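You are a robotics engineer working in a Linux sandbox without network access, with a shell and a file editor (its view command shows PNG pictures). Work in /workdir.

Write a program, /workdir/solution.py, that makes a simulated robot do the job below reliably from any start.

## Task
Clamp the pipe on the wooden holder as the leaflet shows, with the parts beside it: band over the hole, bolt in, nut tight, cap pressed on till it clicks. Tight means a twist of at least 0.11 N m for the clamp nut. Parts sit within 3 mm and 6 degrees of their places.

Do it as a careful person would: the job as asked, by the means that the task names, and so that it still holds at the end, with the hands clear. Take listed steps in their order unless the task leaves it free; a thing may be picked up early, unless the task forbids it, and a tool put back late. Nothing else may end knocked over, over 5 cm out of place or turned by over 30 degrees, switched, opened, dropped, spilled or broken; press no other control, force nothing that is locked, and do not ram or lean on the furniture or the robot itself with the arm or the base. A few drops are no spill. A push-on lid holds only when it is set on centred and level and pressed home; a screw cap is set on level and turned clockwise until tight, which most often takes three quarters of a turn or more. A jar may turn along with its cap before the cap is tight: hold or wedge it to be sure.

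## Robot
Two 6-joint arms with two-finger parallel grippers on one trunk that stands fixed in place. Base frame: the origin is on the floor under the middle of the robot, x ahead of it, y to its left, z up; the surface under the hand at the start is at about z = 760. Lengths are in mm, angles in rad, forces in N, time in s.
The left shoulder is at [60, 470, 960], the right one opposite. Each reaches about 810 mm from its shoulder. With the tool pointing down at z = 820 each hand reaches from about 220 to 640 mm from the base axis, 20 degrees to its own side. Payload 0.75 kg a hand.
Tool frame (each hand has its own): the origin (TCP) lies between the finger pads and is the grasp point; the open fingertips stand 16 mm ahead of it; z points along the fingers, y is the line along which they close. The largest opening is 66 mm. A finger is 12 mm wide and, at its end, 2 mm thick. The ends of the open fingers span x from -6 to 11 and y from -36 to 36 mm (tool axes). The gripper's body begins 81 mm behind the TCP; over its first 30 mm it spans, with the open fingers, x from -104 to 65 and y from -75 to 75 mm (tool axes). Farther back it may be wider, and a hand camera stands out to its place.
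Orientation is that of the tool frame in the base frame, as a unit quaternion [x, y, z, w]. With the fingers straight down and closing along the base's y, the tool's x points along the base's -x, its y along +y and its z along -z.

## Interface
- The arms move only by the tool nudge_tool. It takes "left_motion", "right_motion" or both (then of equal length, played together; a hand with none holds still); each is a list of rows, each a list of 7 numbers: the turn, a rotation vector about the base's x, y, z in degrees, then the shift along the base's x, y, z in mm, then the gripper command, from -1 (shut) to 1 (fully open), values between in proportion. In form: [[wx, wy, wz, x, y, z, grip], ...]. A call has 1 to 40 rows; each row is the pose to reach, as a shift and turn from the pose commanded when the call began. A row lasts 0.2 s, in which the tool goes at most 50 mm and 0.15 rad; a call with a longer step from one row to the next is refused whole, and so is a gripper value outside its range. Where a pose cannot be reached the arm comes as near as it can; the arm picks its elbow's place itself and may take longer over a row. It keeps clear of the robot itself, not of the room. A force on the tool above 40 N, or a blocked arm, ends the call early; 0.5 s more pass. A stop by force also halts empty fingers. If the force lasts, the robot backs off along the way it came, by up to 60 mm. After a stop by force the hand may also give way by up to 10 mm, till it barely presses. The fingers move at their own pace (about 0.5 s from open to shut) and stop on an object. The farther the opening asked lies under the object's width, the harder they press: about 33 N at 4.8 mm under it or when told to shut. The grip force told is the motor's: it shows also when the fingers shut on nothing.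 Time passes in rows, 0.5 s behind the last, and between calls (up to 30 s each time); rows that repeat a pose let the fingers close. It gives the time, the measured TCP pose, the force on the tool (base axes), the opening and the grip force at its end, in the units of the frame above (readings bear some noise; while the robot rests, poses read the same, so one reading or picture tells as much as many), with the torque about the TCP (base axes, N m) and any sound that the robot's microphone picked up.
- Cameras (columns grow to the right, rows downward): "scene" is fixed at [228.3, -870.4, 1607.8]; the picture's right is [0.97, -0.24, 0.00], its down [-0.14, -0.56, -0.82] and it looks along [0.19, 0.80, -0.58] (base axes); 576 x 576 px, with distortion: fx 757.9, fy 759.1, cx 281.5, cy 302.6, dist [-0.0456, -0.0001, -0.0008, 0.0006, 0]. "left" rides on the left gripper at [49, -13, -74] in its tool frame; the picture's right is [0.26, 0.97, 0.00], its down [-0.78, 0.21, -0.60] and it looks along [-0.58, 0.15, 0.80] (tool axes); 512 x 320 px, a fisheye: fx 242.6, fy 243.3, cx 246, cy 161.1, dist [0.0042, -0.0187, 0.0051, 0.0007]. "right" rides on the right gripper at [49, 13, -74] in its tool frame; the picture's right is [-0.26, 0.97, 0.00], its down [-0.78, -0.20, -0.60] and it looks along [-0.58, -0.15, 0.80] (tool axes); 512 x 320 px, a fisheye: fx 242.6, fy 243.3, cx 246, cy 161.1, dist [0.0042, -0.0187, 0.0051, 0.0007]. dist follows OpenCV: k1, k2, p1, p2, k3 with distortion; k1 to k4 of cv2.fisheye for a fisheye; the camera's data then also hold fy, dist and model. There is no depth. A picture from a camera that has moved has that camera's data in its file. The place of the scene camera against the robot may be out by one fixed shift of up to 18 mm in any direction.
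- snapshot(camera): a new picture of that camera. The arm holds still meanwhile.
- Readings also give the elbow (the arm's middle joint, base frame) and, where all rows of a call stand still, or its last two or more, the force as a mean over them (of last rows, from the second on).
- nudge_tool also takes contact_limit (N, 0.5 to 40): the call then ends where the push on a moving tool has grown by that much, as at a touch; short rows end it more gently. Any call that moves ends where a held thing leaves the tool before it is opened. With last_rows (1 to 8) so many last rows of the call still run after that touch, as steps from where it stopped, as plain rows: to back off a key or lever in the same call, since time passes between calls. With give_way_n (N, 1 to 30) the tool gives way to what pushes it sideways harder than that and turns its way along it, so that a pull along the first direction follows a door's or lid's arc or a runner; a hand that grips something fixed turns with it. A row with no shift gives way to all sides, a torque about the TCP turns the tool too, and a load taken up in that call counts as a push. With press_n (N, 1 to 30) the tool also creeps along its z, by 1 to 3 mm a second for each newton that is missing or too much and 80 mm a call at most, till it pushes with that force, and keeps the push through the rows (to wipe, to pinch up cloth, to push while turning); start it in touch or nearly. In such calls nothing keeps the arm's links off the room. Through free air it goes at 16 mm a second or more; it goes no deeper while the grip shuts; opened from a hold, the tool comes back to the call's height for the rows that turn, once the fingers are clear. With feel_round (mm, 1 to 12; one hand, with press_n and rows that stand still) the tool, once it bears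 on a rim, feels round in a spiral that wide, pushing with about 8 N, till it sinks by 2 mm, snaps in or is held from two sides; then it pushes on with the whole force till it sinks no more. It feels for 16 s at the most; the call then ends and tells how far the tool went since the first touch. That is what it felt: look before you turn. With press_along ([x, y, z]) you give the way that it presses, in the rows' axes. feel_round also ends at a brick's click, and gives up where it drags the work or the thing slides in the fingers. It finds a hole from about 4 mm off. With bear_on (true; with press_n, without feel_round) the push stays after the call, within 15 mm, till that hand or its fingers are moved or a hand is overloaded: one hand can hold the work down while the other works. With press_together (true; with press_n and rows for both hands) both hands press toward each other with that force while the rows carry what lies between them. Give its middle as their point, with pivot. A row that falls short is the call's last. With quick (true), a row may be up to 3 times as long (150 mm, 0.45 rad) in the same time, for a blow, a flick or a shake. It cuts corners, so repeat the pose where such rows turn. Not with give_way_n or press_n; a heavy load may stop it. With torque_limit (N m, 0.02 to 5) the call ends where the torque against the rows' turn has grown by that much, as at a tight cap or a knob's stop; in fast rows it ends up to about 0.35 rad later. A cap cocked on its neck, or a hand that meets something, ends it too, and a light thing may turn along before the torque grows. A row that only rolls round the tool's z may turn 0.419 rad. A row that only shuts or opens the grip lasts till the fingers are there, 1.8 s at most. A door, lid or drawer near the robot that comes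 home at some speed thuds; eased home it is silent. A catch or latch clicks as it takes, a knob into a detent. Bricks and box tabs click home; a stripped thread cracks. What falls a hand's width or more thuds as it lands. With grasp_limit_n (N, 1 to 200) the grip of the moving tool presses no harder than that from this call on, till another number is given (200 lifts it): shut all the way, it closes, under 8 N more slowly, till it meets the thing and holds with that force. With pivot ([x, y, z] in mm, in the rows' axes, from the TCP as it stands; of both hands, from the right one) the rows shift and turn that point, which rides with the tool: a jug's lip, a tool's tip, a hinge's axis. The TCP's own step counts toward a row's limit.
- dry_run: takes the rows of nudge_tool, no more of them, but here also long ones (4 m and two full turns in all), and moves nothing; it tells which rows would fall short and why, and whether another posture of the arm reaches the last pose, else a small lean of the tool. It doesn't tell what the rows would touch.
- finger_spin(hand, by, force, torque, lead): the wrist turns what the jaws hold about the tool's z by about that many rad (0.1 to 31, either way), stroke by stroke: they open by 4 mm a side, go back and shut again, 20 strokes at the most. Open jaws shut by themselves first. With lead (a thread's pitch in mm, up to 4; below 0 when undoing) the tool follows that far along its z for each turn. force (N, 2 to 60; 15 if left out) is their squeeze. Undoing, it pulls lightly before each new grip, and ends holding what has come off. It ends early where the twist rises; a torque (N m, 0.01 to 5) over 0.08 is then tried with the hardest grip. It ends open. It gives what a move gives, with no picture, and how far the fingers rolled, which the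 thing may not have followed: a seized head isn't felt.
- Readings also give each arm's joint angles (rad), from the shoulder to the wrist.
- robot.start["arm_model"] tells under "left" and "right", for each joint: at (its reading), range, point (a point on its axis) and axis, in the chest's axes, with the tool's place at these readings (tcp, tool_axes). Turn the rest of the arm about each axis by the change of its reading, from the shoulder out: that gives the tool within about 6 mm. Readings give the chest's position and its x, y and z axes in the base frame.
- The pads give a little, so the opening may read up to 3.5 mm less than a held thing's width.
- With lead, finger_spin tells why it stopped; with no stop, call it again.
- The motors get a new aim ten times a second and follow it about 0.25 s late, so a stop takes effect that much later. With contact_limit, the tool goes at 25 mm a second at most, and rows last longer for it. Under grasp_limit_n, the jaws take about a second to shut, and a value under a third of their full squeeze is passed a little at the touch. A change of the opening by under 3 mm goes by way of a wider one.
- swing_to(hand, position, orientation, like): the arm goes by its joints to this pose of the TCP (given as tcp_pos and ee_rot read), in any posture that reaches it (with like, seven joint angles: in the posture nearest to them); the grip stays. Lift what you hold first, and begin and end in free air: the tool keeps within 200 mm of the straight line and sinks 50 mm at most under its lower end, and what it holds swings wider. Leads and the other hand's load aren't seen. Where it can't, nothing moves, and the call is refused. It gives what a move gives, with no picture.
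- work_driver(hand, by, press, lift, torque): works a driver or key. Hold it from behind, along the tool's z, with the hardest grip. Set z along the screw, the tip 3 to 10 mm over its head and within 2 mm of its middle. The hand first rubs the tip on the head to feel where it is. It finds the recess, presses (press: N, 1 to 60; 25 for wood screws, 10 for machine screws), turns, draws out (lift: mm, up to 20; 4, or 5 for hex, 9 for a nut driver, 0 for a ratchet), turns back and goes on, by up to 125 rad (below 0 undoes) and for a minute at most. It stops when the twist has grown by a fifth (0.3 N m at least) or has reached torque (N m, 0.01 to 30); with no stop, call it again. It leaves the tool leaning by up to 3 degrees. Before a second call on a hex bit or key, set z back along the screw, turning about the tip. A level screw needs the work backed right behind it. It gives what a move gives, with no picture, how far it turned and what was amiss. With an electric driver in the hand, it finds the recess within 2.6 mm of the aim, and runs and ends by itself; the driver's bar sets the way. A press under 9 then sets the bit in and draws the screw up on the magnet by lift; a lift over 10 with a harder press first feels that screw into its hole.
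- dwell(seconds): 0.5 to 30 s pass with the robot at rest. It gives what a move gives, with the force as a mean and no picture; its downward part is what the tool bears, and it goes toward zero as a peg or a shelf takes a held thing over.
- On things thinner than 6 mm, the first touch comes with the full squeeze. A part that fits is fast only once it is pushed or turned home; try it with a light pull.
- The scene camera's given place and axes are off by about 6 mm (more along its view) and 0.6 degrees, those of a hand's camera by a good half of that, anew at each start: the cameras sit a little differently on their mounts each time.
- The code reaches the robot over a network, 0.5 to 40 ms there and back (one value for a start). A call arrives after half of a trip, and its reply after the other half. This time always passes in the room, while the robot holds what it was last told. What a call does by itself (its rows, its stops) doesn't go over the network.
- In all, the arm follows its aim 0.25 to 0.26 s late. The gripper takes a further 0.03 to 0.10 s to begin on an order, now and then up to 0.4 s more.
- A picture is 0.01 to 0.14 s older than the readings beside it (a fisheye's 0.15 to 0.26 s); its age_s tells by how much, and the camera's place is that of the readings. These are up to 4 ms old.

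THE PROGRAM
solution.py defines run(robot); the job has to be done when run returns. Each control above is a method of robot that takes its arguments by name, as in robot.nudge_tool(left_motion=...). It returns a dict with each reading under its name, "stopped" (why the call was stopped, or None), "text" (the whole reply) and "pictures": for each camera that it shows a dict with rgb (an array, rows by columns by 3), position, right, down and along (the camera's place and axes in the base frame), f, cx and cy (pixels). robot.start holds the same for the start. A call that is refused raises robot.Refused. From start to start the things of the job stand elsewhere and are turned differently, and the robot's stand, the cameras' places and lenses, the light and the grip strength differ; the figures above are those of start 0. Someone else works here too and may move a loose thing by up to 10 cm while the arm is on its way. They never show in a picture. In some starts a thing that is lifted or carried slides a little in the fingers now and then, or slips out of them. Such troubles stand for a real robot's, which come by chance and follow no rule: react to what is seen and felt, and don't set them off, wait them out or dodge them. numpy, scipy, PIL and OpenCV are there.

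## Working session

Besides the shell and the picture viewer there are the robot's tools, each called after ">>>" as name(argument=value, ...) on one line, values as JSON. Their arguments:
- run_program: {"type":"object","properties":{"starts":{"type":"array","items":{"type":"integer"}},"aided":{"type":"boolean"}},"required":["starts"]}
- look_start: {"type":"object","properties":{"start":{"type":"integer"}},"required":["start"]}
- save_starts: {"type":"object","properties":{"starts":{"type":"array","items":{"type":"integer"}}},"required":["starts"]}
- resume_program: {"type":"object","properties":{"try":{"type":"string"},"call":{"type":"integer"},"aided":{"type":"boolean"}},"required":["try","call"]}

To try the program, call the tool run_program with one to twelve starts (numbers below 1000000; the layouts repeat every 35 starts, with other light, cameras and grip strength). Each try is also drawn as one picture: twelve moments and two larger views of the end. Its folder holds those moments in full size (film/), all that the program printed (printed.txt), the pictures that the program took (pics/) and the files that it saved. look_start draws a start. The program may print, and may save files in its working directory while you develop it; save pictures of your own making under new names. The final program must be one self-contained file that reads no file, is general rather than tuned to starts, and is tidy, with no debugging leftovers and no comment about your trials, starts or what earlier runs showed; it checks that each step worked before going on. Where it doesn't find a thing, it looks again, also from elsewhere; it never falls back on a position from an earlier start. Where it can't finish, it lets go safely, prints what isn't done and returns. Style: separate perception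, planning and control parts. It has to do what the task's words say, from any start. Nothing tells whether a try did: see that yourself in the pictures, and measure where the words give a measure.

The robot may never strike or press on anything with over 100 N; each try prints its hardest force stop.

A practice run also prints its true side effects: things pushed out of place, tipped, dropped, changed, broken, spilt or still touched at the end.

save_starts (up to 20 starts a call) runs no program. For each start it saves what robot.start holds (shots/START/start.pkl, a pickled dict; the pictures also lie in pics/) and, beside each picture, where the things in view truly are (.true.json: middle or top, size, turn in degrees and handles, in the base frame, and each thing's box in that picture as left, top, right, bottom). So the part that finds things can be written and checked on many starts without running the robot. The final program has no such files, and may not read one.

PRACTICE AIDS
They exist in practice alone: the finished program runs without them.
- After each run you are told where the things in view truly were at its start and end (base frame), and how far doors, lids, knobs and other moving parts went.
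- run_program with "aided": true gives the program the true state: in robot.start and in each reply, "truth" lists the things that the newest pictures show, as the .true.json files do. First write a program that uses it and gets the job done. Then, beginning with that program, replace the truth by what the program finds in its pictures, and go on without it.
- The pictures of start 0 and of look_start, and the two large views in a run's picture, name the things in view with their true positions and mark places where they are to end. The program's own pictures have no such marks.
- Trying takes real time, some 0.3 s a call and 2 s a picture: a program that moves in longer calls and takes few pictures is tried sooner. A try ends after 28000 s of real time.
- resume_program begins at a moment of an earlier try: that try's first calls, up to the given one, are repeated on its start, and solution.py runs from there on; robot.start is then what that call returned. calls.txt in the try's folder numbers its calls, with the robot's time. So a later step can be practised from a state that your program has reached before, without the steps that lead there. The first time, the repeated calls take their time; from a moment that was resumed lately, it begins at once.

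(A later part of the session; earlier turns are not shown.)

```bash
cd /workdir && ls && wc -l src/*.py
```

```text
__pycache__
build.py
dev.py
holder_true.json
hooks.py
leaflet_true.json
lib0.py
lint.py
mont.py
pics
py
runs
shots
show.py
solution.py
src
start0
tl.sh
tmp
vis0.py
x1.py
x2.py
x3.py
x4.py
x5.py
x6.py
x7.py
x8.py
    95 src/a_geometry.py
   394 src/b_fit.py
   172 src/c_models.py
    61 src/d_kinematics.py
   114 src/e_belief.py
   207 src/f_eyes.py
   136 src/g_search.py
   155 src/h_plan.py
   205 src/i_grasp.py
   221 src/k_control.py
   126 src/m_handling.py
   159 src/m_scout.py
   149 src/m_spanner.py
   458 src/n_job.py
  2652 total
```

```bash
cd /workdir && cat src/n_job.py
```

```text
# ======================================================================================
# The job
# ======================================================================================

AWAY = {'band': -Y, 'bolt': -X, 'nut': Z, 'cap': -Y}   # how each part comes off the holder again
WATCH = {   # what the other hand looks at: the point, the dip, and the bearings of left and right
    'band': ((0, PIPE_END + 10, PIPE_Z), 30, (-45, 30)),
    'bolt': ((-45, -20, 45), 20, (-40, 60)),
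    'nut': ((BOLT_X, 0, 62), 20, (-40, 60)),
    'cap': ((0, PIPE_END, PIPE_Z), 30, (-45, 30)),
}
HOOK_Y = -38.5   # the band's slot is beside the block here, and its far prong still rests on it


class Fitting:
    """A part in one hand on its way to its place, while the other hand's camera watches.

    Places are poses of the part in the holder's frame.
    """

    def __init__(self, hands, side, name, turn_of_part):
        self.hands, self.belief, self.eyes = hands, hands.belief, hands.eyes
        self.side, self.arm, self.name, self.turn = side, hands.arms[side], name, turn_of_part
        self.watched, self.in_plain_view = False, True
        self.grip = self.belief.at(name, side)

    @property
    def at(self):
        return self.belief.at(self.name, 'holder') @ inverse(self.turn)

    @property
    def nose(self):
        """The point of the part that goes in first, in the tool frame."""
        return (self.belief.at(self.name, self.side) @ MOUTHS.get(self.name, np.eye(4)))[:3, 3]

    def tool(self, place):
        return self.hands.held_at(self.side, self.belief.at('holder') @ place @ self.turn)

    def approach(self, place):
        self.hands.make_way(self.side, [self.tool(p) for p in (place, *WORK[self.name])])
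        self.hands.go(self.side, self.tool(place))
        self.look()

    def watch(self):
        point, dip, bearings = WATCH[self.name]
        side = other_side(self.side)
        self.watched = self.hands.view(side, apply(self.belief.at('holder'), point), 175,
                                       bearing=bearings[SIDES.index(side)], dip=dip, stiffness=2)

    def move(self, places, pace, **how):
        tools = [self.tool(place) for place in np.reshape(places, (-1, 4, 4))]
        if not self.arm.line(tools, pace, **{'rest': 1, **how}):
            raise Trouble(f'the {self.name} ran into something')

    def step(self, place, within=1.0, pace=1.5):
        if not self.arm.step(self.tool(place), within, self.nose, pace, rest=1):
            raise Trouble(f'the {self.name} ran into something')

    def settle(self, place, within):
        self.arm.settle(self.tool(place), within, self.nose)

    def look(self):
        """Takes pictures, and follows the holder, the band on it and the held part in them."""
        eyes, held = self.eyes, self.arm.holding
        pictures = [eyes.picture(side) for side in [self.side] + [other_side(self.side)] * self.watched]
        for picture in pictures:
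            eyes.see(picture, 'holder')
        if 'band' in self.belief.mounted and held != 'band':
            eyes.find_band_on_pipe(pictures)
        if held:
            eyes.see_held(pictures, held, self.in_plain_view)
        return pictures

    def check_grip(self):
        if np.linalg.norm(twist_of(inverse(self.grip) @ self.belief.at(self.name, self.side))[3:]) > 16 * DEG:
            raise Trouble(f'the {self.name} has swung in the fingers')

    def back_out(self):
        away = AWAY[self.name]
        way = away @ (WORK[self.name][0][:3, 3] - self.at[:3, 3])
        if way > -5:
            self.arm.relax()
            self.move(pose((way + 5) * away) @ self.at, 4)

    def leave(self, opening, way=45.0):
        """Lets go of the part, which now is on the holder, and looks at it from a little way off."""
        self.hands.let_go(self.side, opening)
        self.belief.mounted.add(self.name)
        self.hands.back_off(self.side, way)
        return self.look()


class Job:
    """The four steps of the leaflet, each of which checks its work and can be tried again."""

    def __init__(self, robot):
        self.hands = Hands(robot)
        self.belief, self.eyes, self.scout = self.hands.belief, self.hands.eyes, Scout(self.hands)
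        self.steps = {'band': self.fit_band, 'bolt': self.fit_bolt, 'nut': self.fit_nut, 'cap': self.fit_cap}
        self.done, self.work, self.clicked = set(), None, False

    def place_of(self, name):
        return self.belief.at(name, 'holder')

    @property
    def band_y(self):
        return self.place_of('band')[1, 3]

    @property
    def band_roll(self):
        return roll_of(self.place_of('band'))

    def fetch(self, name):
        """Gets a part into a hand that can bring it to its place."""
        hands, chooser = self.hands, self.hands.chooser
        for attempt in range(8):
            if attempt == 2 and name in self.belief.mounted:
                self.belief.drop(name)
            mounted = name in self.belief.mounted
            if not mounted:
                self.scout.locate(name)
            plan = chooser.plan(name, direct=mounted)
            if plan is None:
                raise Trouble(f'no arm can bring the {name} to its place')
            side, grasp, alike, stop = plan
            self.belief.reframe(name, alike)
            if not hands.pick(side, name, grasp):
                continue
            if not mounted:
                hands.lift(side)
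            if stop is not None:
                hands.put_down(side, stop)
                continue
            turn_of_part = chooser.turn_as_mounted(name) if mounted else chooser.turn_at_work(side, name, grasp)
            if turn_of_part is not None:
                self.work = Fitting(hands, side, name, turn_of_part)
                return self.work
            hands.lay_aside(side)
        raise Trouble(f'the {name} did not get into the right hand')

    def slip_on(self, work):
        """Hooks a part's upper lip over the pipe's end, levels the part and pushes it on."""
        def place(*how):
            return on_pipe(work.name, *how)

        work.approach(place(-18, 5, NOSE))
        work.watch()
        for _ in range(4):
            work.look()
            work.move(place(-9, 5, NOSE), 4)
            work.look()
            work.check_grip()
            work.settle(place(-7, 5, NOSE), (1, 2.5, 1.5))
            work.move([place(2.5, 5, NOSE), place(4.5, -3, NOSE), place(9, -2, 4), place(16, -0.5)],
                      2, touching=True)
            work.look()
            if is_on_pipe(work.name, work.at, 9):
                return
            work.move(place(-12, 5, NOSE), 4, touching=True)
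        raise Trouble(f'the {work.name} did not go onto the pipe')

    # ---- the band ----

    def fit_band(self):
        work = self.fetch('band')
        if 'band' in self.belief.mounted:
            work.watch()
        else:
            self.slip_on(work)
            self.belief.mounted.add('band')
        work.move(pose((0, max(self.band_y, -55), PIPE_Z - 0.5)) @ spin(Y, 2 * DEG), 5, touching=True)
        y = 0.0
        for _ in range(5):
            work.look()
            if abs(self.band_y) < 1.3:
                break
            y -= 0.8 * self.band_y * (self.band_y > -20)
            work.move(pose((0, y, PIPE_Z - 0.5)), 5, touching=True, rest=2)
        work.leave(45)
        if abs(self.band_y) > 2.7 or self.band_roll < DROOP - 6:
            raise Trouble('the band is not over the hole')

    # ---- the bolt ----
    # The loose band's lower lug lies on the block, so that the bolt's head cannot get under it
    # there. The band is therefore pushed to the block's edge, hooked from below, and brought back.

    def fit_bolt(self):
        work = self.fetch('bolt')
        if 'bolt' in self.belief.mounted:
            work.in_plain_view = False
            work.watch()
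            work.move(pose(2 * Z) @ work.at, 1.5)
            self.square_neck(work)
        else:
            work.approach(pose((-43, self.band_y + 28, 82)))
            work.watch()
            self.shove_band(work)
            self.hook_band(work)
        self.carry_band(work)
        self.seat_bolt(work)

    def watch_band(self, work):
        work.look()
        if self.band_roll < DROOP - 10:
            raise Trouble('the band has fallen off the block')

    def shove_band(self, work):
        work.move([pose((-41, self.band_y + 28, z)) for z in (70, 45)], 6)
        work.look()
        work.settle(pose((-41, self.band_y + 28, 43)), (2, 4, 1.5))
        if self.band_y > -25:
            work.move(pose((-41, -13, 43)), 4, rest=2)
            self.watch_band(work)
        for _ in range(6):
            if self.band_y < HOOK_Y + 1.7:
                return
            y = min(work.at[1, 3], self.band_y + 20.4) + HOOK_Y + 0.3 - self.band_y
            work.step(pose((-41, y, 43)), (2, 1, 2))
            self.watch_band(work)
        raise Trouble('the band did not slide')

    def hook_band(self, work):
        """Brings the bolt's head up under the lower lug, and its neck into the slot."""
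        def place(x, z=None):
            grip = apply(self.belief.at(work.side, 'bolt'), BOLT_PAD)[2]
            return pose((x, np.clip(self.band_y, HOOK_Y - 3, HOOK_Y), z or 42 - grip / 2))

        y = self.band_y
        work.move([pose(p) for p in ((-43, y + 27, 43), (-66, y + 27, 44))], 6)
        for _ in range(3):
            work.move([pose((-66, HOOK_Y - 2, 44)), pose(-2 * Y) @ place(-65), pose(-Y) @ place(-61)], 5)
            self.watch_band(work)
            work.settle(place(-60), (2, 1, 1))
            work.step(place(-50))
            self.watch_band(work)
            work.step(pose((-49, self.band_y, 40.5)), (1, 1, 2))
            self.watch_band(work)
            if self.band_roll > DROOP + 3:
                work.in_plain_view = False
                work.step(pose((-41.5, self.band_y, 40.5)))
                self.watch_band(work)
                if work.at[0, 3] > -45:
                    return
            work.move([pose((x, HOOK_Y + 1.5, 42)) for x in (work.at[0, 3], -66)], 3)
            work.in_plain_view = True
            self.watch_band(work)
        raise Trouble('the bolt did not get under the lug')

    def square_neck(self, work):
        """Turns the bolt to and fro, so that the slot's sides set its neck square in the fingers."""
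        work.move([work.at @ spin(Z, angle * DEG) for angle in (9, -9, 0)], 5)
        self.watch_band(work)

    def carry_band(self, work):
        for _ in range(5):
            x, y = min(work.at[0, 3], BOLT_X - 3), work.at[1, 3] - self.band_y
            if abs(self.band_y) > 10:
                work.move([pose((x, work.at[1, 3], 41.5)), pose((x, y - 1, 41.5))], 3)
            else:
                work.settle(pose((x, y, BOLT_Z + 1.3)), (2, 1, 0.9))
            self.watch_band(work)
            if abs(self.band_y) < 1.3 and abs(work.at[2, 3] - BOLT_Z - 1.3) < 1.2:
                return
        if abs(self.band_y) > 2.7:
            raise Trouble('the band did not come along with the bolt')

    def seat_bolt(self, work):
        y = work.at[1, 3] - self.band_y
        work.step(pose((BOLT_X - 6.5, y, BOLT_Z + 1.5)))
        self.square_neck(work)
        work.step(pose((BOLT_X - 2.5, y, BOLT_Z + 1.3)))
        work.step(pose((BOLT_X + 1, y, BOLT_Z + 1)))
        work.step(pose((min(BOLT_X + 0.5, work.at[0, 3] + 1), y, BOLT_Z - 0.5)), (1, 1, 1.5), 1)
        work.leave(24)
        if not self.scout.review(('band', 'bolt')).get('bolt'):
            raise Trouble('the bolt is not in the slot')
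        if self.place_of('bolt')[0, 3] < BOLT_X - 5.5 or abs(self.band_y) > 6:
            raise Trouble('the bolt is not home')

    # ---- the nut ----

    def fit_nut(self):
        spanner = self.reach_for_nut() if 'nut' in self.belief.mounted else None
        spanner = spanner or self.start_nut(self.fetch('nut'))
        spanner.tighten()
        spanner.true_up()
        self.hands.back_off(spanner.arm.side)
        self.scout.review(('band', 'bolt', 'nut'))
        if abs(self.band_y) > 2.7 or self.place_of('nut')[0, 3] < BOLT_X - 2.7:
            raise Trouble('the tight nut is not in its place')

    def reach_for_nut(self):
        """Goes back to a nut that is on the bolt, and loosens it a little; None if it is not there."""
        height = max(NUT_SEAT, self.place_of('nut')[2, 3] - 1.5)
        spanner = min((Spanner(Fitting(self.hands, side, 'nut', np.eye(4)), height) for side in SIDES),
                      key=lambda spanner: spanner.lean)
        self.work = work = spanner.work
        spanner.book()
        work.arm.set_gap(NUT_GAP, 1)
        self.hands.go(work.side, spanner.stance(30))
        work.watch()
        self.eyes.find_nut_on_bolt(work.look()[:1])
        flats = turn(Z * wrap(yaw_of(self.belief.at('nut')), FLAT)) @ DOWN
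        work.arm.line(spanner.stance(16, flats), 4)
        work.arm.settle(spanner.stance(15, flats), (1.2, 1.2, 3), NUT_PAD)
        work.arm.step(spanner.stance(1, flats), (1, 1, 2), NUT_PAD, 3)
        if not spanner.feel_for_nut():
            self.belief.drop('nut')
            self.hands.back_off(work.side)
            return None
        spanner.turn(-FLAT)
        spanner.release()
        return spanner

    def start_nut(self, work):
        """Sets the nut on the bolt and turns it; if it has caught, it lifts the band's lugs."""
        def place(height, beside=0.0):
            x, y, _ = self.place_of('bolt')[:3, 3]
            return pose((x + beside, y, BOLT_Z + BOLT_H + height))

        spanner = Spanner(work)
        work.approach(place(25))
        work.in_plain_view = False
        spanner.book()
        work.watch()
        for beside in (0, 0, -2.5, 2, -5):
            work.move(place(11, beside), 4)
            work.look()
            work.settle(place(6, beside), (1.5, 1.5, 1.5))
            work.look()
            work.settle(place(5, beside), (0.8, 0.8, 2.5))
            work.step(place(-4, beside), (0.7, 0.7, 3))
            spanner.height = THREAD_START
            spanner.note_pivot()
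            spanner.turn(FLAT)
            work.turn = pose(rot=self.place_of('nut')[:3, :3])
            work.step(pose(7 * Z) @ work.at, (1, 1, 2))
            work.look()
            if self.band_roll > 5:
                break
            work.turn = spin(Z, yaw_of(work.turn))
            work.move([place(14), place(14) @ spin(Z, FLAT)], 6)
            work.turn = spin(Z, yaw_of(self.place_of('nut')))
        else:
            raise Trouble('the nut did not catch the thread')
        work.step(pose((BOLT_X, work.at[1, 3] - self.band_y, THREAD_START - 0.5)))
        work.arm.unhand()
        self.belief.mounted.add('nut')
        spanner.release()
        return spanner

    # ---- the cap ----

    def fit_cap(self):
        work = self.fetch('cap')
        work.arm.heard = ''
        if 'cap' in self.belief.mounted:
            work.watch()
        else:
            self.slip_on(work)
        work.move(on_pipe('cap', CAP_DEPTH + 2, -0.3), 2, touching=True, rest=2)
        self.press_cap(work)
        if not self.eyes.find_cap_on_pipe(work.leave(50, 60)) or not self.cap_is_home():
            raise Trouble('the cap is not home')

    def press_cap(self, work):
        work.look()
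        if not is_on_pipe('cap', work.at, 8):
            raise Trouble('the cap is not on the pipe')
        along = self.belief.at('holder')[:3, 1]
        for force in (11, 18, 24, 31, 38, None):
            self.clicked = any(sound in work.arm.heard for sound in ('snap', 'click'))
            if self.clicked:
                return
            if force:
                work.arm.push(force * along, self.belief.at('cap')[:3, 3])
        raise Trouble('the cap did not click')

    def cap_is_home(self):
        return self.clicked and depth_on_pipe('cap', self.place_of('cap')) > CAP_DEPTH - 3

    # ---- the whole ----

    def free_hands(self):
        """Sets down or lets go of what the hands hold, and brings them out of the way."""
        hands, work = self.hands, self.work
        for side, arm in hands.arms.items():
            if arm.holding and arm.holding not in self.belief.mounted:
                if work and work.name == arm.holding:
                    work.back_out()
                hands.lay_aside(side)
            elif arm.holding:
                hands.let_go(side, arm.gap + 14)
            elif arm.gap < NUT_GAP - 2:
                arm.set_gap(NUT_GAP)
            if hands.planner.room(side, arm.tool)[0] < 12:
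                hands.back_off(side)
        hands.planner.booked = {side: [] for side in SIDES}
        for side in SIDES:
            hands.park(side)

    def take_stock(self, name):
        """After a step went wrong: sees what is on the holder, and which steps still stand."""
        belief, doubtful = self.belief, {}
        if name in belief.slots and (name not in belief.known or name in belief.mounted - {'nut'}):
            doubtful[name] = self.place_of(name)
        if self.work and name == 'nut' and name not in belief.mounted:
            doubtful['bolt'] = self.place_of('bolt')
        self.work = None
        for part, there in self.scout.review(belief.mounted.union(doubtful)).items():
            if there:
                belief.mounted.add(part)
            elif part in doubtful:
                belief.put(part, 'holder', doubtful[part], spread(30, 30))
                belief.drop(part)
        self.done &= belief.mounted
        if 'band' in self.done and self.band_roll < DROOP - 10:
            self.done.discard('band')
        if 'cap' in belief.mounted and self.cap_is_home():
            self.done.add('cap')

    def missing(self):
        return [name for name in self.steps if name not in self.done]

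    def run(self):
        failed = None
        for _ in range(12):
            name = failed
            try:
                if failed:
                    self.free_hands()
                if self.hands.chooser.bare is None:
                    self.scout.look_round()
                elif failed:
                    self.take_stock(failed)
                for name in self.missing():
                    self.steps[name]()
                    self.done.add(name)
                    self.work = None
                break
            except Trouble as trouble:
                print(f'Setback: {trouble}.')
                failed = name or 'band'
        self.finish()

    def finish(self):
        for _ in range(3):
            try:
                self.free_hands()
                break
            except Trouble as trouble:
                print(f'Setback: {trouble}.')
        print('Not done: ' + ', '.join(self.missing()) + '.' if self.missing() else 'The pipe is clamped.')


def run(robot):
    Job(robot).run()
```

```bash
cd /workdir && cat src/k_control.py src/m_handling.py
```

```text
# ======================================================================================
# Control: one arm
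# ======================================================================================

SCATTER = np.array([2.7, 2.9, 3.9, 0, 0, 0]) * 1e-3      # how surely a big joint stops where it should
STIFFNESS = np.array([72, 360, 430, 108, 144, 27]) * 1e3   # N mm a radian
MOST_LEAD = 0.13   # a joint that trails its aim by much more counts as blocked
BIG = np.array([1, 1, 1, 0, 0, 0])
ROLL = np.eye(6)[5]
OPEN_GAP = 66.0
FINGERTIPS = TIP_Z * Z


class Trouble(Exception):
    """A step did not work."""


def sag(q):
    """How far gravity pulls the joints from their aims."""
    upper, fore = np.sin(q[1] + 0.196), np.sin(q[1] + q[2])
    hand = fore * np.cos(q[4]) + np.cos(q[1] + q[2]) * np.cos(q[3]) * np.sin(q[4])
    return np.array([0, 16.3 * upper + 11.4 * fore + 0.6 * hand, 10.6 * fore + 6.7 * hand, 0, 0, 0]) * 1e-3


def play(q):
    """By how much each aim must lead before friction lets its joint move."""
    return np.array([4.7, 2.06 + 520 * abs(sag(q)[1]), 7.2, 1.5, 0.5, 5]) * 1e-3


class Arm:
    """Moves one arm; poses are true poses of the tool in the base frame.

    The joints are springs with friction: aim is where the motors were last sent, and target is
    where the joints were meant to get by that.
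    """

    def __init__(self, robot, belief, side):
        self.robot, self.belief, self.side = robot, belief, side
        self.reply, self.heard, self.holding, self.partner = robot.start, '', None, None
        self.grip = float(np.clip(2 * self.gap / OPEN_GAP - 1, -1, 1))
        picture = Picture(robot.start['pictures'][side])
        belief.add_arm(side, self._read(), inverse(forward(side, self._read())) @ picture.told)
        self._anchor(DOWN)

    @property
    def q(self):
        return self.belief.joints[self.side]

    @property
    def lead(self):
        """How far the joints' springs are wound."""
        return self.aim + sag(self.q) - self.q

    @property
    def tool(self):
        return self.belief.at(self.side)

    @property
    def gap(self):
        return self.reply[self.side + '_finger_gap']

    @property
    def twist(self):
        """The torque with which the wrist turns clockwise, in N m."""
        return -self.tool[:3, 2] @ self.reply[self.side + '_moment']

    def _read(self):
        """The joint angles, refined by the finer reading of the tool's place."""
        q = joints_of(self.side, self.reply)
        tool, _, motion = chain(self.side, q)
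        rate = motion[:3] - skew(tool[:3, 3]) @ motion[3:]
        miss = self.reply[self.side + '_tcp_pos'] - tool[:3, 3]
        return q + rate.T @ np.linalg.solve(rate @ rate.T + 200 ** 2 * np.eye(3), miss)

    def _anchor(self, rot=None):
        """At the start and after a stop, the motors hold the arm where it stands."""
        told = forward(self.side, self.q - sag(self.q))
        self.aim = solve(self.side, pose(told[:3, 3] - 2 * Z, told[:3, :3] if rot is None else rot))
        self.target = self.q

    def notice(self, reply):
        self.reply = reply
        self.belief.moved(self.side, self._read())

    def _send(self, aims, **options):
        """Plays joint aims as rows; tells whether they all ran."""
        steps = [self.aim]
        for aim in np.maximum(aims, (-9, -9, STRAIGHTEST, -9, -9, -9)):
            way = twist_of(inverse(forward(self.side, steps[-1])) @ forward(self.side, aim))
            n = int(max(np.linalg.norm(way[:3]) / 42, np.linalg.norm(way[3:]) / 0.14)) + 1
            steps += list(np.linspace(steps[-1], aim, n + 1)[1:])
        for first in range(0, len(steps) - 1, 40):
            start, *tools = (forward(self.side, aim) for aim in steps[first:first + 41])
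            rows = [np.r_[rotvec_of(tool[:3, :3] @ start[:3, :3].T) / DEG, tool[:3, 3] - start[:3, 3],
                          self.grip].tolist() for tool in tools]
            try:
                reply = self.robot.nudge_tool(**{self.side + '_motion': rows}, **options)
            except self.robot.Refused as refusal:
                raise Trouble(f'a move was refused: {refusal}') from refusal
            self.aim = steps[first + len(rows)]
            self.notice(reply)
            self.partner.notice(reply)
            self.heard += str(reply.get('heard') or '')
            if reply['stopped']:
                self._anchor()
                break
        if self.holding and (self.gap < 3 or 'left the tool' in (reply['stopped'] or '')):
            name = self.unhand()
            self.belief.drop(name)
            raise Trouble(f'the {name} slipped out of the fingers')
        return not reply['stopped']

    def unhand(self):
        """The held part moves with the hand no longer; tells its name."""
        name, self.holding = self.holding, None
        self.belief.hang(name, 'holder')
        return name

    def follow(self, path, rest=0, touching=False):
        """Goes through joint readings, leading each joint by the play of its friction."""
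        before = last = self.target if touching else self.q
        lead, aims = np.clip(self.aim + sag(last) - last, -play(last), play(last)), []
        for q in path:
            lead = lead + (np.sign(q - last) * play(q) - lead) * np.minimum(1, np.abs(q - last) / 0.002)
            lead = np.where(q == last, 0, lead)
            last = self.target = q
            aims.append(q + lead - sag(q))
        ran = self._send(aims + aims[-1:] * rest)
        if ran and not touching:
            driven = BIG * (np.abs(lead) > 0.85 * play(last)) * (np.abs(self.q - before) > 0.004)
            self._learn(driven * np.clip(last - self.q, -0.006, 0.006))
        return ran

    def _learn(self, short):
        """Joints that fall short in free air hint that the aim is not quite where it is reckoned."""
        wrist, reckoned = (chain(self.side, self.aim - share * short)[1][3] for share in (0.15, 0))
        self.aim = solve(self.side, pose(wrist - reckoned) @ forward(self.side, self.aim))

    def line(self, goals, pace=20.0, rest=0, touching=False):
        """Goes straight to a pose, or through several, by pace mm a row."""
        tools = [self.belief.tool_at(self.side, self.target) if touching else self.tool]
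        for goal in np.reshape(goals, (-1, 4, 4)):
            start = tools[-1]
            way = twist_of(inverse(start) @ goal)
            n = int(max(np.linalg.norm(way[:3]), 120 * np.linalg.norm(way[3:])) / pace) + 1
            tools += [slerp(start, goal, (k + 1) / n) for k in range(n)]
        path = self.belief.joints_for(self.side, tools[1:])
        path[:, 5] = np.unwrap(np.r_[self.q[5], path[:, 5]])[1:].clip(-3.1, 3.1)
        return self.follow(path, rest, touching)

    def _rate(self, spot):
        """How a point that rides with the tool moves with the joints, and how the tool turns."""
        motion = chain(self.side, self.q + self.belief.values[self.side + ' arm'])[2]
        return np.vstack([motion[:3] - skew(spot) @ motion[3:], motion[3:]])

    def miss(self, goal, point=FINGERTIPS):
        """The shift that a point of the tool still lacks, and the turn."""
        tool = self.tool
        return np.r_[apply(goal, point) - apply(tool, point), rotvec_of(goal[:3, :3] @ tool[:3, :3].T)]

    def step(self, goal, within=1.0, point=FINGERTIPS, pace=12.0, rest=0):
        """Goes a short way, sparing the big joints where the wrist will do.

        within tells how much a miss matters along x, y and z.
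        """
        weights = np.r_[np.ones(3) / within, np.full(3, 30.0)]
        way = self.miss(goal, point)
        miss, rate = weights * way, weights[:, None] * self._rate(apply(self.tool, point))
        options = []
        for used in itertools.product((0, 1), (0, 1), (0, 1), [1], [1], [1]):
            moves = rate * used
            step = np.linalg.solve(moves.T @ moves + 8 ** 2 * np.eye(6), moves.T @ miss) * used
            options.append((np.sum((miss - rate @ step) ** 2) + np.sum((moves * SCATTER) ** 2), step))
        step = min(options, key=lambda option: option[0])[1]
        step += BIG * np.sign(step) * np.clip(np.sign(step) * self.lead - play(self.q), 0, 0.006)
        n = int(max(np.linalg.norm(way[:3]) / pace, np.abs(step).sum() / 0.08)) + 1
        self.target = self.q
        return self.follow(np.linspace(self.q, self.q + step, n + 1)[1:], rest, True)

    def settle(self, goal, within=1.0, point=FINGERTIPS, tries=7):
        """Steps toward a pose till it is reached within so many mm; tells whether it was."""
        for attempt in range(tries + 1):
            miss = self.miss(goal, point)
            if np.linalg.norm(np.r_[miss[:3] / within, 12 * miss[3:]]) < 1 + 0.12 * attempt:
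                return True
            if attempt == tries or not self.step(goal, within, point):
                break
        return False

    def slack(self):
        """The aim at which the joints are unwound, so that the hand stays where it is."""
        self.target = self.q
        return self.q - sag(self.q) + (1 - BIG) * np.clip(self.lead, -0.003, 0.003)

    def roll(self, angle, pivot, pace=0.13, unwind=True, **options):
        """Rolls the hand round a point of it by the wrist alone; tells whether it went all the way."""
        start = np.where(ROLL, self.aim, self.slack()) if unwind else self.aim
        spot = apply(forward(self.side, start), pivot)
        tilting = np.linalg.pinv(self._rate(apply(self.tool, pivot))[:3, 3:5])
        aims = start + np.outer(np.linspace(0, angle, int(abs(angle) / pace) + 2)[1:], ROLL)
        for aim in aims:
            aim[3:5] += tilting @ (spot - apply(forward(self.side, aim), pivot))
        self.target = self.target + aims[-1] - start
        return self._send(aims, **options)

    def push(self, force, spot):
        """Winds the joints so that the hand presses with this force where it bears on something."""
        wound = self._rate(spot)[:3].T @ force / STIFFNESS
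        lead = np.clip(wound + np.clip(wound, -play(self.q), play(self.q)), -MOST_LEAD, MOST_LEAD)
        self.target = self.q
        return self._send(np.linspace(self.aim, self.q + lead - sag(self.q), 7)[1:])

    def relax(self):
        self._send([self.slack()] * 2)

    def set_gap(self, gap, rows=2):
        self.grip = float(np.clip(2 * gap / OPEN_GAP - 1, -1, 1))
        if not self._send([self.slack()] * rows):
            self._send([self.slack()] * rows)
        return self.gap

# ======================================================================================
# Control: moving, taking and setting down
# ======================================================================================

SURE = {'band': 0.3, 'bolt': 0.37, 'nut': 0.36, 'cap': 0.34}   # the least support in plain view


class Hands:
    """Both arms with their cameras, and what they do with any part."""

    def __init__(self, robot):
        self.robot, self.belief = robot, Belief()
        self.arms = {side: Arm(robot, self.belief, side) for side in SIDES}
        for side in SIDES:
            self.arms[side].partner = self.arms[other_side(side)]
        self.eyes = Eyes(robot, self.belief, self.arms)
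        self.planner = Planner(self.belief, self.arms)
        self.chooser = Chooser(self.belief, self.planner)

    def go(self, side, goal):
        if not self.arms[side].follow(self.planner.route(side, goal), rest=2):
            raise Trouble(f'the {side} arm was stopped on its way')

    def park(self, side):
        home = pose((290, 340 if side == 'left' else -330, 1040), DOWN)
        if np.linalg.norm(self.arms[side].miss(home)[:3]) > 40:
            self.go(side, home)

    def make_way(self, side, tools):
        """Books these poses for an arm, and parks the other one if it is near them."""
        other = other_side(side)
        self.planner.booked = {side: list(self.belief.joints_for(side, tools)), other: []}
        if self.planner.room(other, self.arms[other].tool, ignore=BULK)[0] < 30:
            self.park(other)

    def view(self, side, point, distance, **way):
        """Brings a camera to where it sees a point; tells whether there is such a place."""
        if self.arms[side].gap < OPEN_GAP - 8:
            self.arms[side].set_gap(OPEN_GAP, 1)
        goal = self.planner.view(side, point, distance, **way)
        if goal is not None:
            self.go(side, goal)
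        return goal is not None

    def sight(self, side, name):
        """Takes aim at a part; tells whether it is still there."""
        picture = self.eyes.picture(side)
        if name not in self.belief.mounted:
            return self.eyes.see(picture, name, 0.8 * SURE[name])
        return self.eyes.see(picture, 'holder') + self.eyes.see(picture, name)

    def pick(self, side, name, grasp):
        """Closes a hand on a part; tells whether the part was still there."""
        arm, belief = self.arms[side], self.belief

        def goal(back=0.0):
            return pose(0.5 * back * Z) @ belief.at(name) @ grasp.at @ pose(-0.5 * back * Z)

        self.make_way(side, [goal(70), goal()])
        arm.set_gap(grasp.opening + 12, 1)
        self.go(side, goal(70))
        for back in (28, 10):
            if not self.sight(side, name):
                self.back_off(side)
                return False
            arm.line(goal(back), 12, rest=1)
        arm.set_gap(grasp.opening, 1)
        self.sight(side, name)
        arm.settle(goal(8), (1.5, 1.5, 4))
        arm.step(goal(1), (1, 1, 2), pace=3, rest=1)
        arm.settle(goal(), (1.4, 1.4, 1.0), tries=5)
        if abs(arm.set_gap(0, 3) + 0.5 - grasp.width) > 3:
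            arm.set_gap(grasp.opening)
            self.back_off(side)
            return False
        arm.holding = name
        belief.hang(name, side)
        belief.loosen(name, spread(1.0, 2.0))
        return True

    def lift(self, side):
        arm = self.arms[side]
        arm.line(pose(35 * Z) @ arm.tool, 9, rest=2)
        self.check_hold(side)

    def check_hold(self, side):
        self.eyes.see_held([self.eyes.picture(side)], self.arms[side].holding)

    def let_go(self, side, opening):
        arm = self.arms[side]
        arm.relax()
        self.belief.loosen(arm.unhand(), spread(0.8, 2.0))
        arm.set_gap(opening)

    def back_off(self, side, way=45.0):
        arm = self.arms[side]
        arm.line(pose(0.5 * way * Z) @ arm.tool @ pose(-0.5 * way * Z), 8, rest=1)

    def held_at(self, side, at):
        """The tool's pose that brings the held part to a pose."""
        return at @ self.belief.at(side, self.arms[side].holding)

    def put_down(self, side, at):
        arm, name = self.arms[side], self.arms[side].holding
        self.make_way(side, [self.held_at(side, at)])
        self.go(side, self.held_at(side, pose(25 * Z) @ at))
        self.check_hold(side)
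        arm.line(self.held_at(side, pose(7 * Z) @ at), 6, rest=1)
        arm.settle(self.held_at(side, pose(6 * Z) @ at), 3)
        for _ in range(3):
            above = self.belief.at(name)[2, 3] - at[2, 3]
            if above < 0.3:
                break
            arm.line(pose(-(above + 2) * Z) @ arm.tool, 2, touching=True, rest=1)
        self.let_go(side, arm.gap + 14)
        self.eyes.on_table(name, pose(np.r_[self.belief.at(name)[:2, 3], at[2, 3]], at[:3, :3]), 2, 3)
        self.back_off(side)

    def lay_aside(self, side):
        """Sets down what a hand holds wherever there is room."""
        name = self.arms[side].holding
        at = self.chooser.free_place(side, name, self.arms[side].gap)
        if at is None:
            raise Trouble(f'there is no place to set the {name} down')
        self.put_down(side, at)
```

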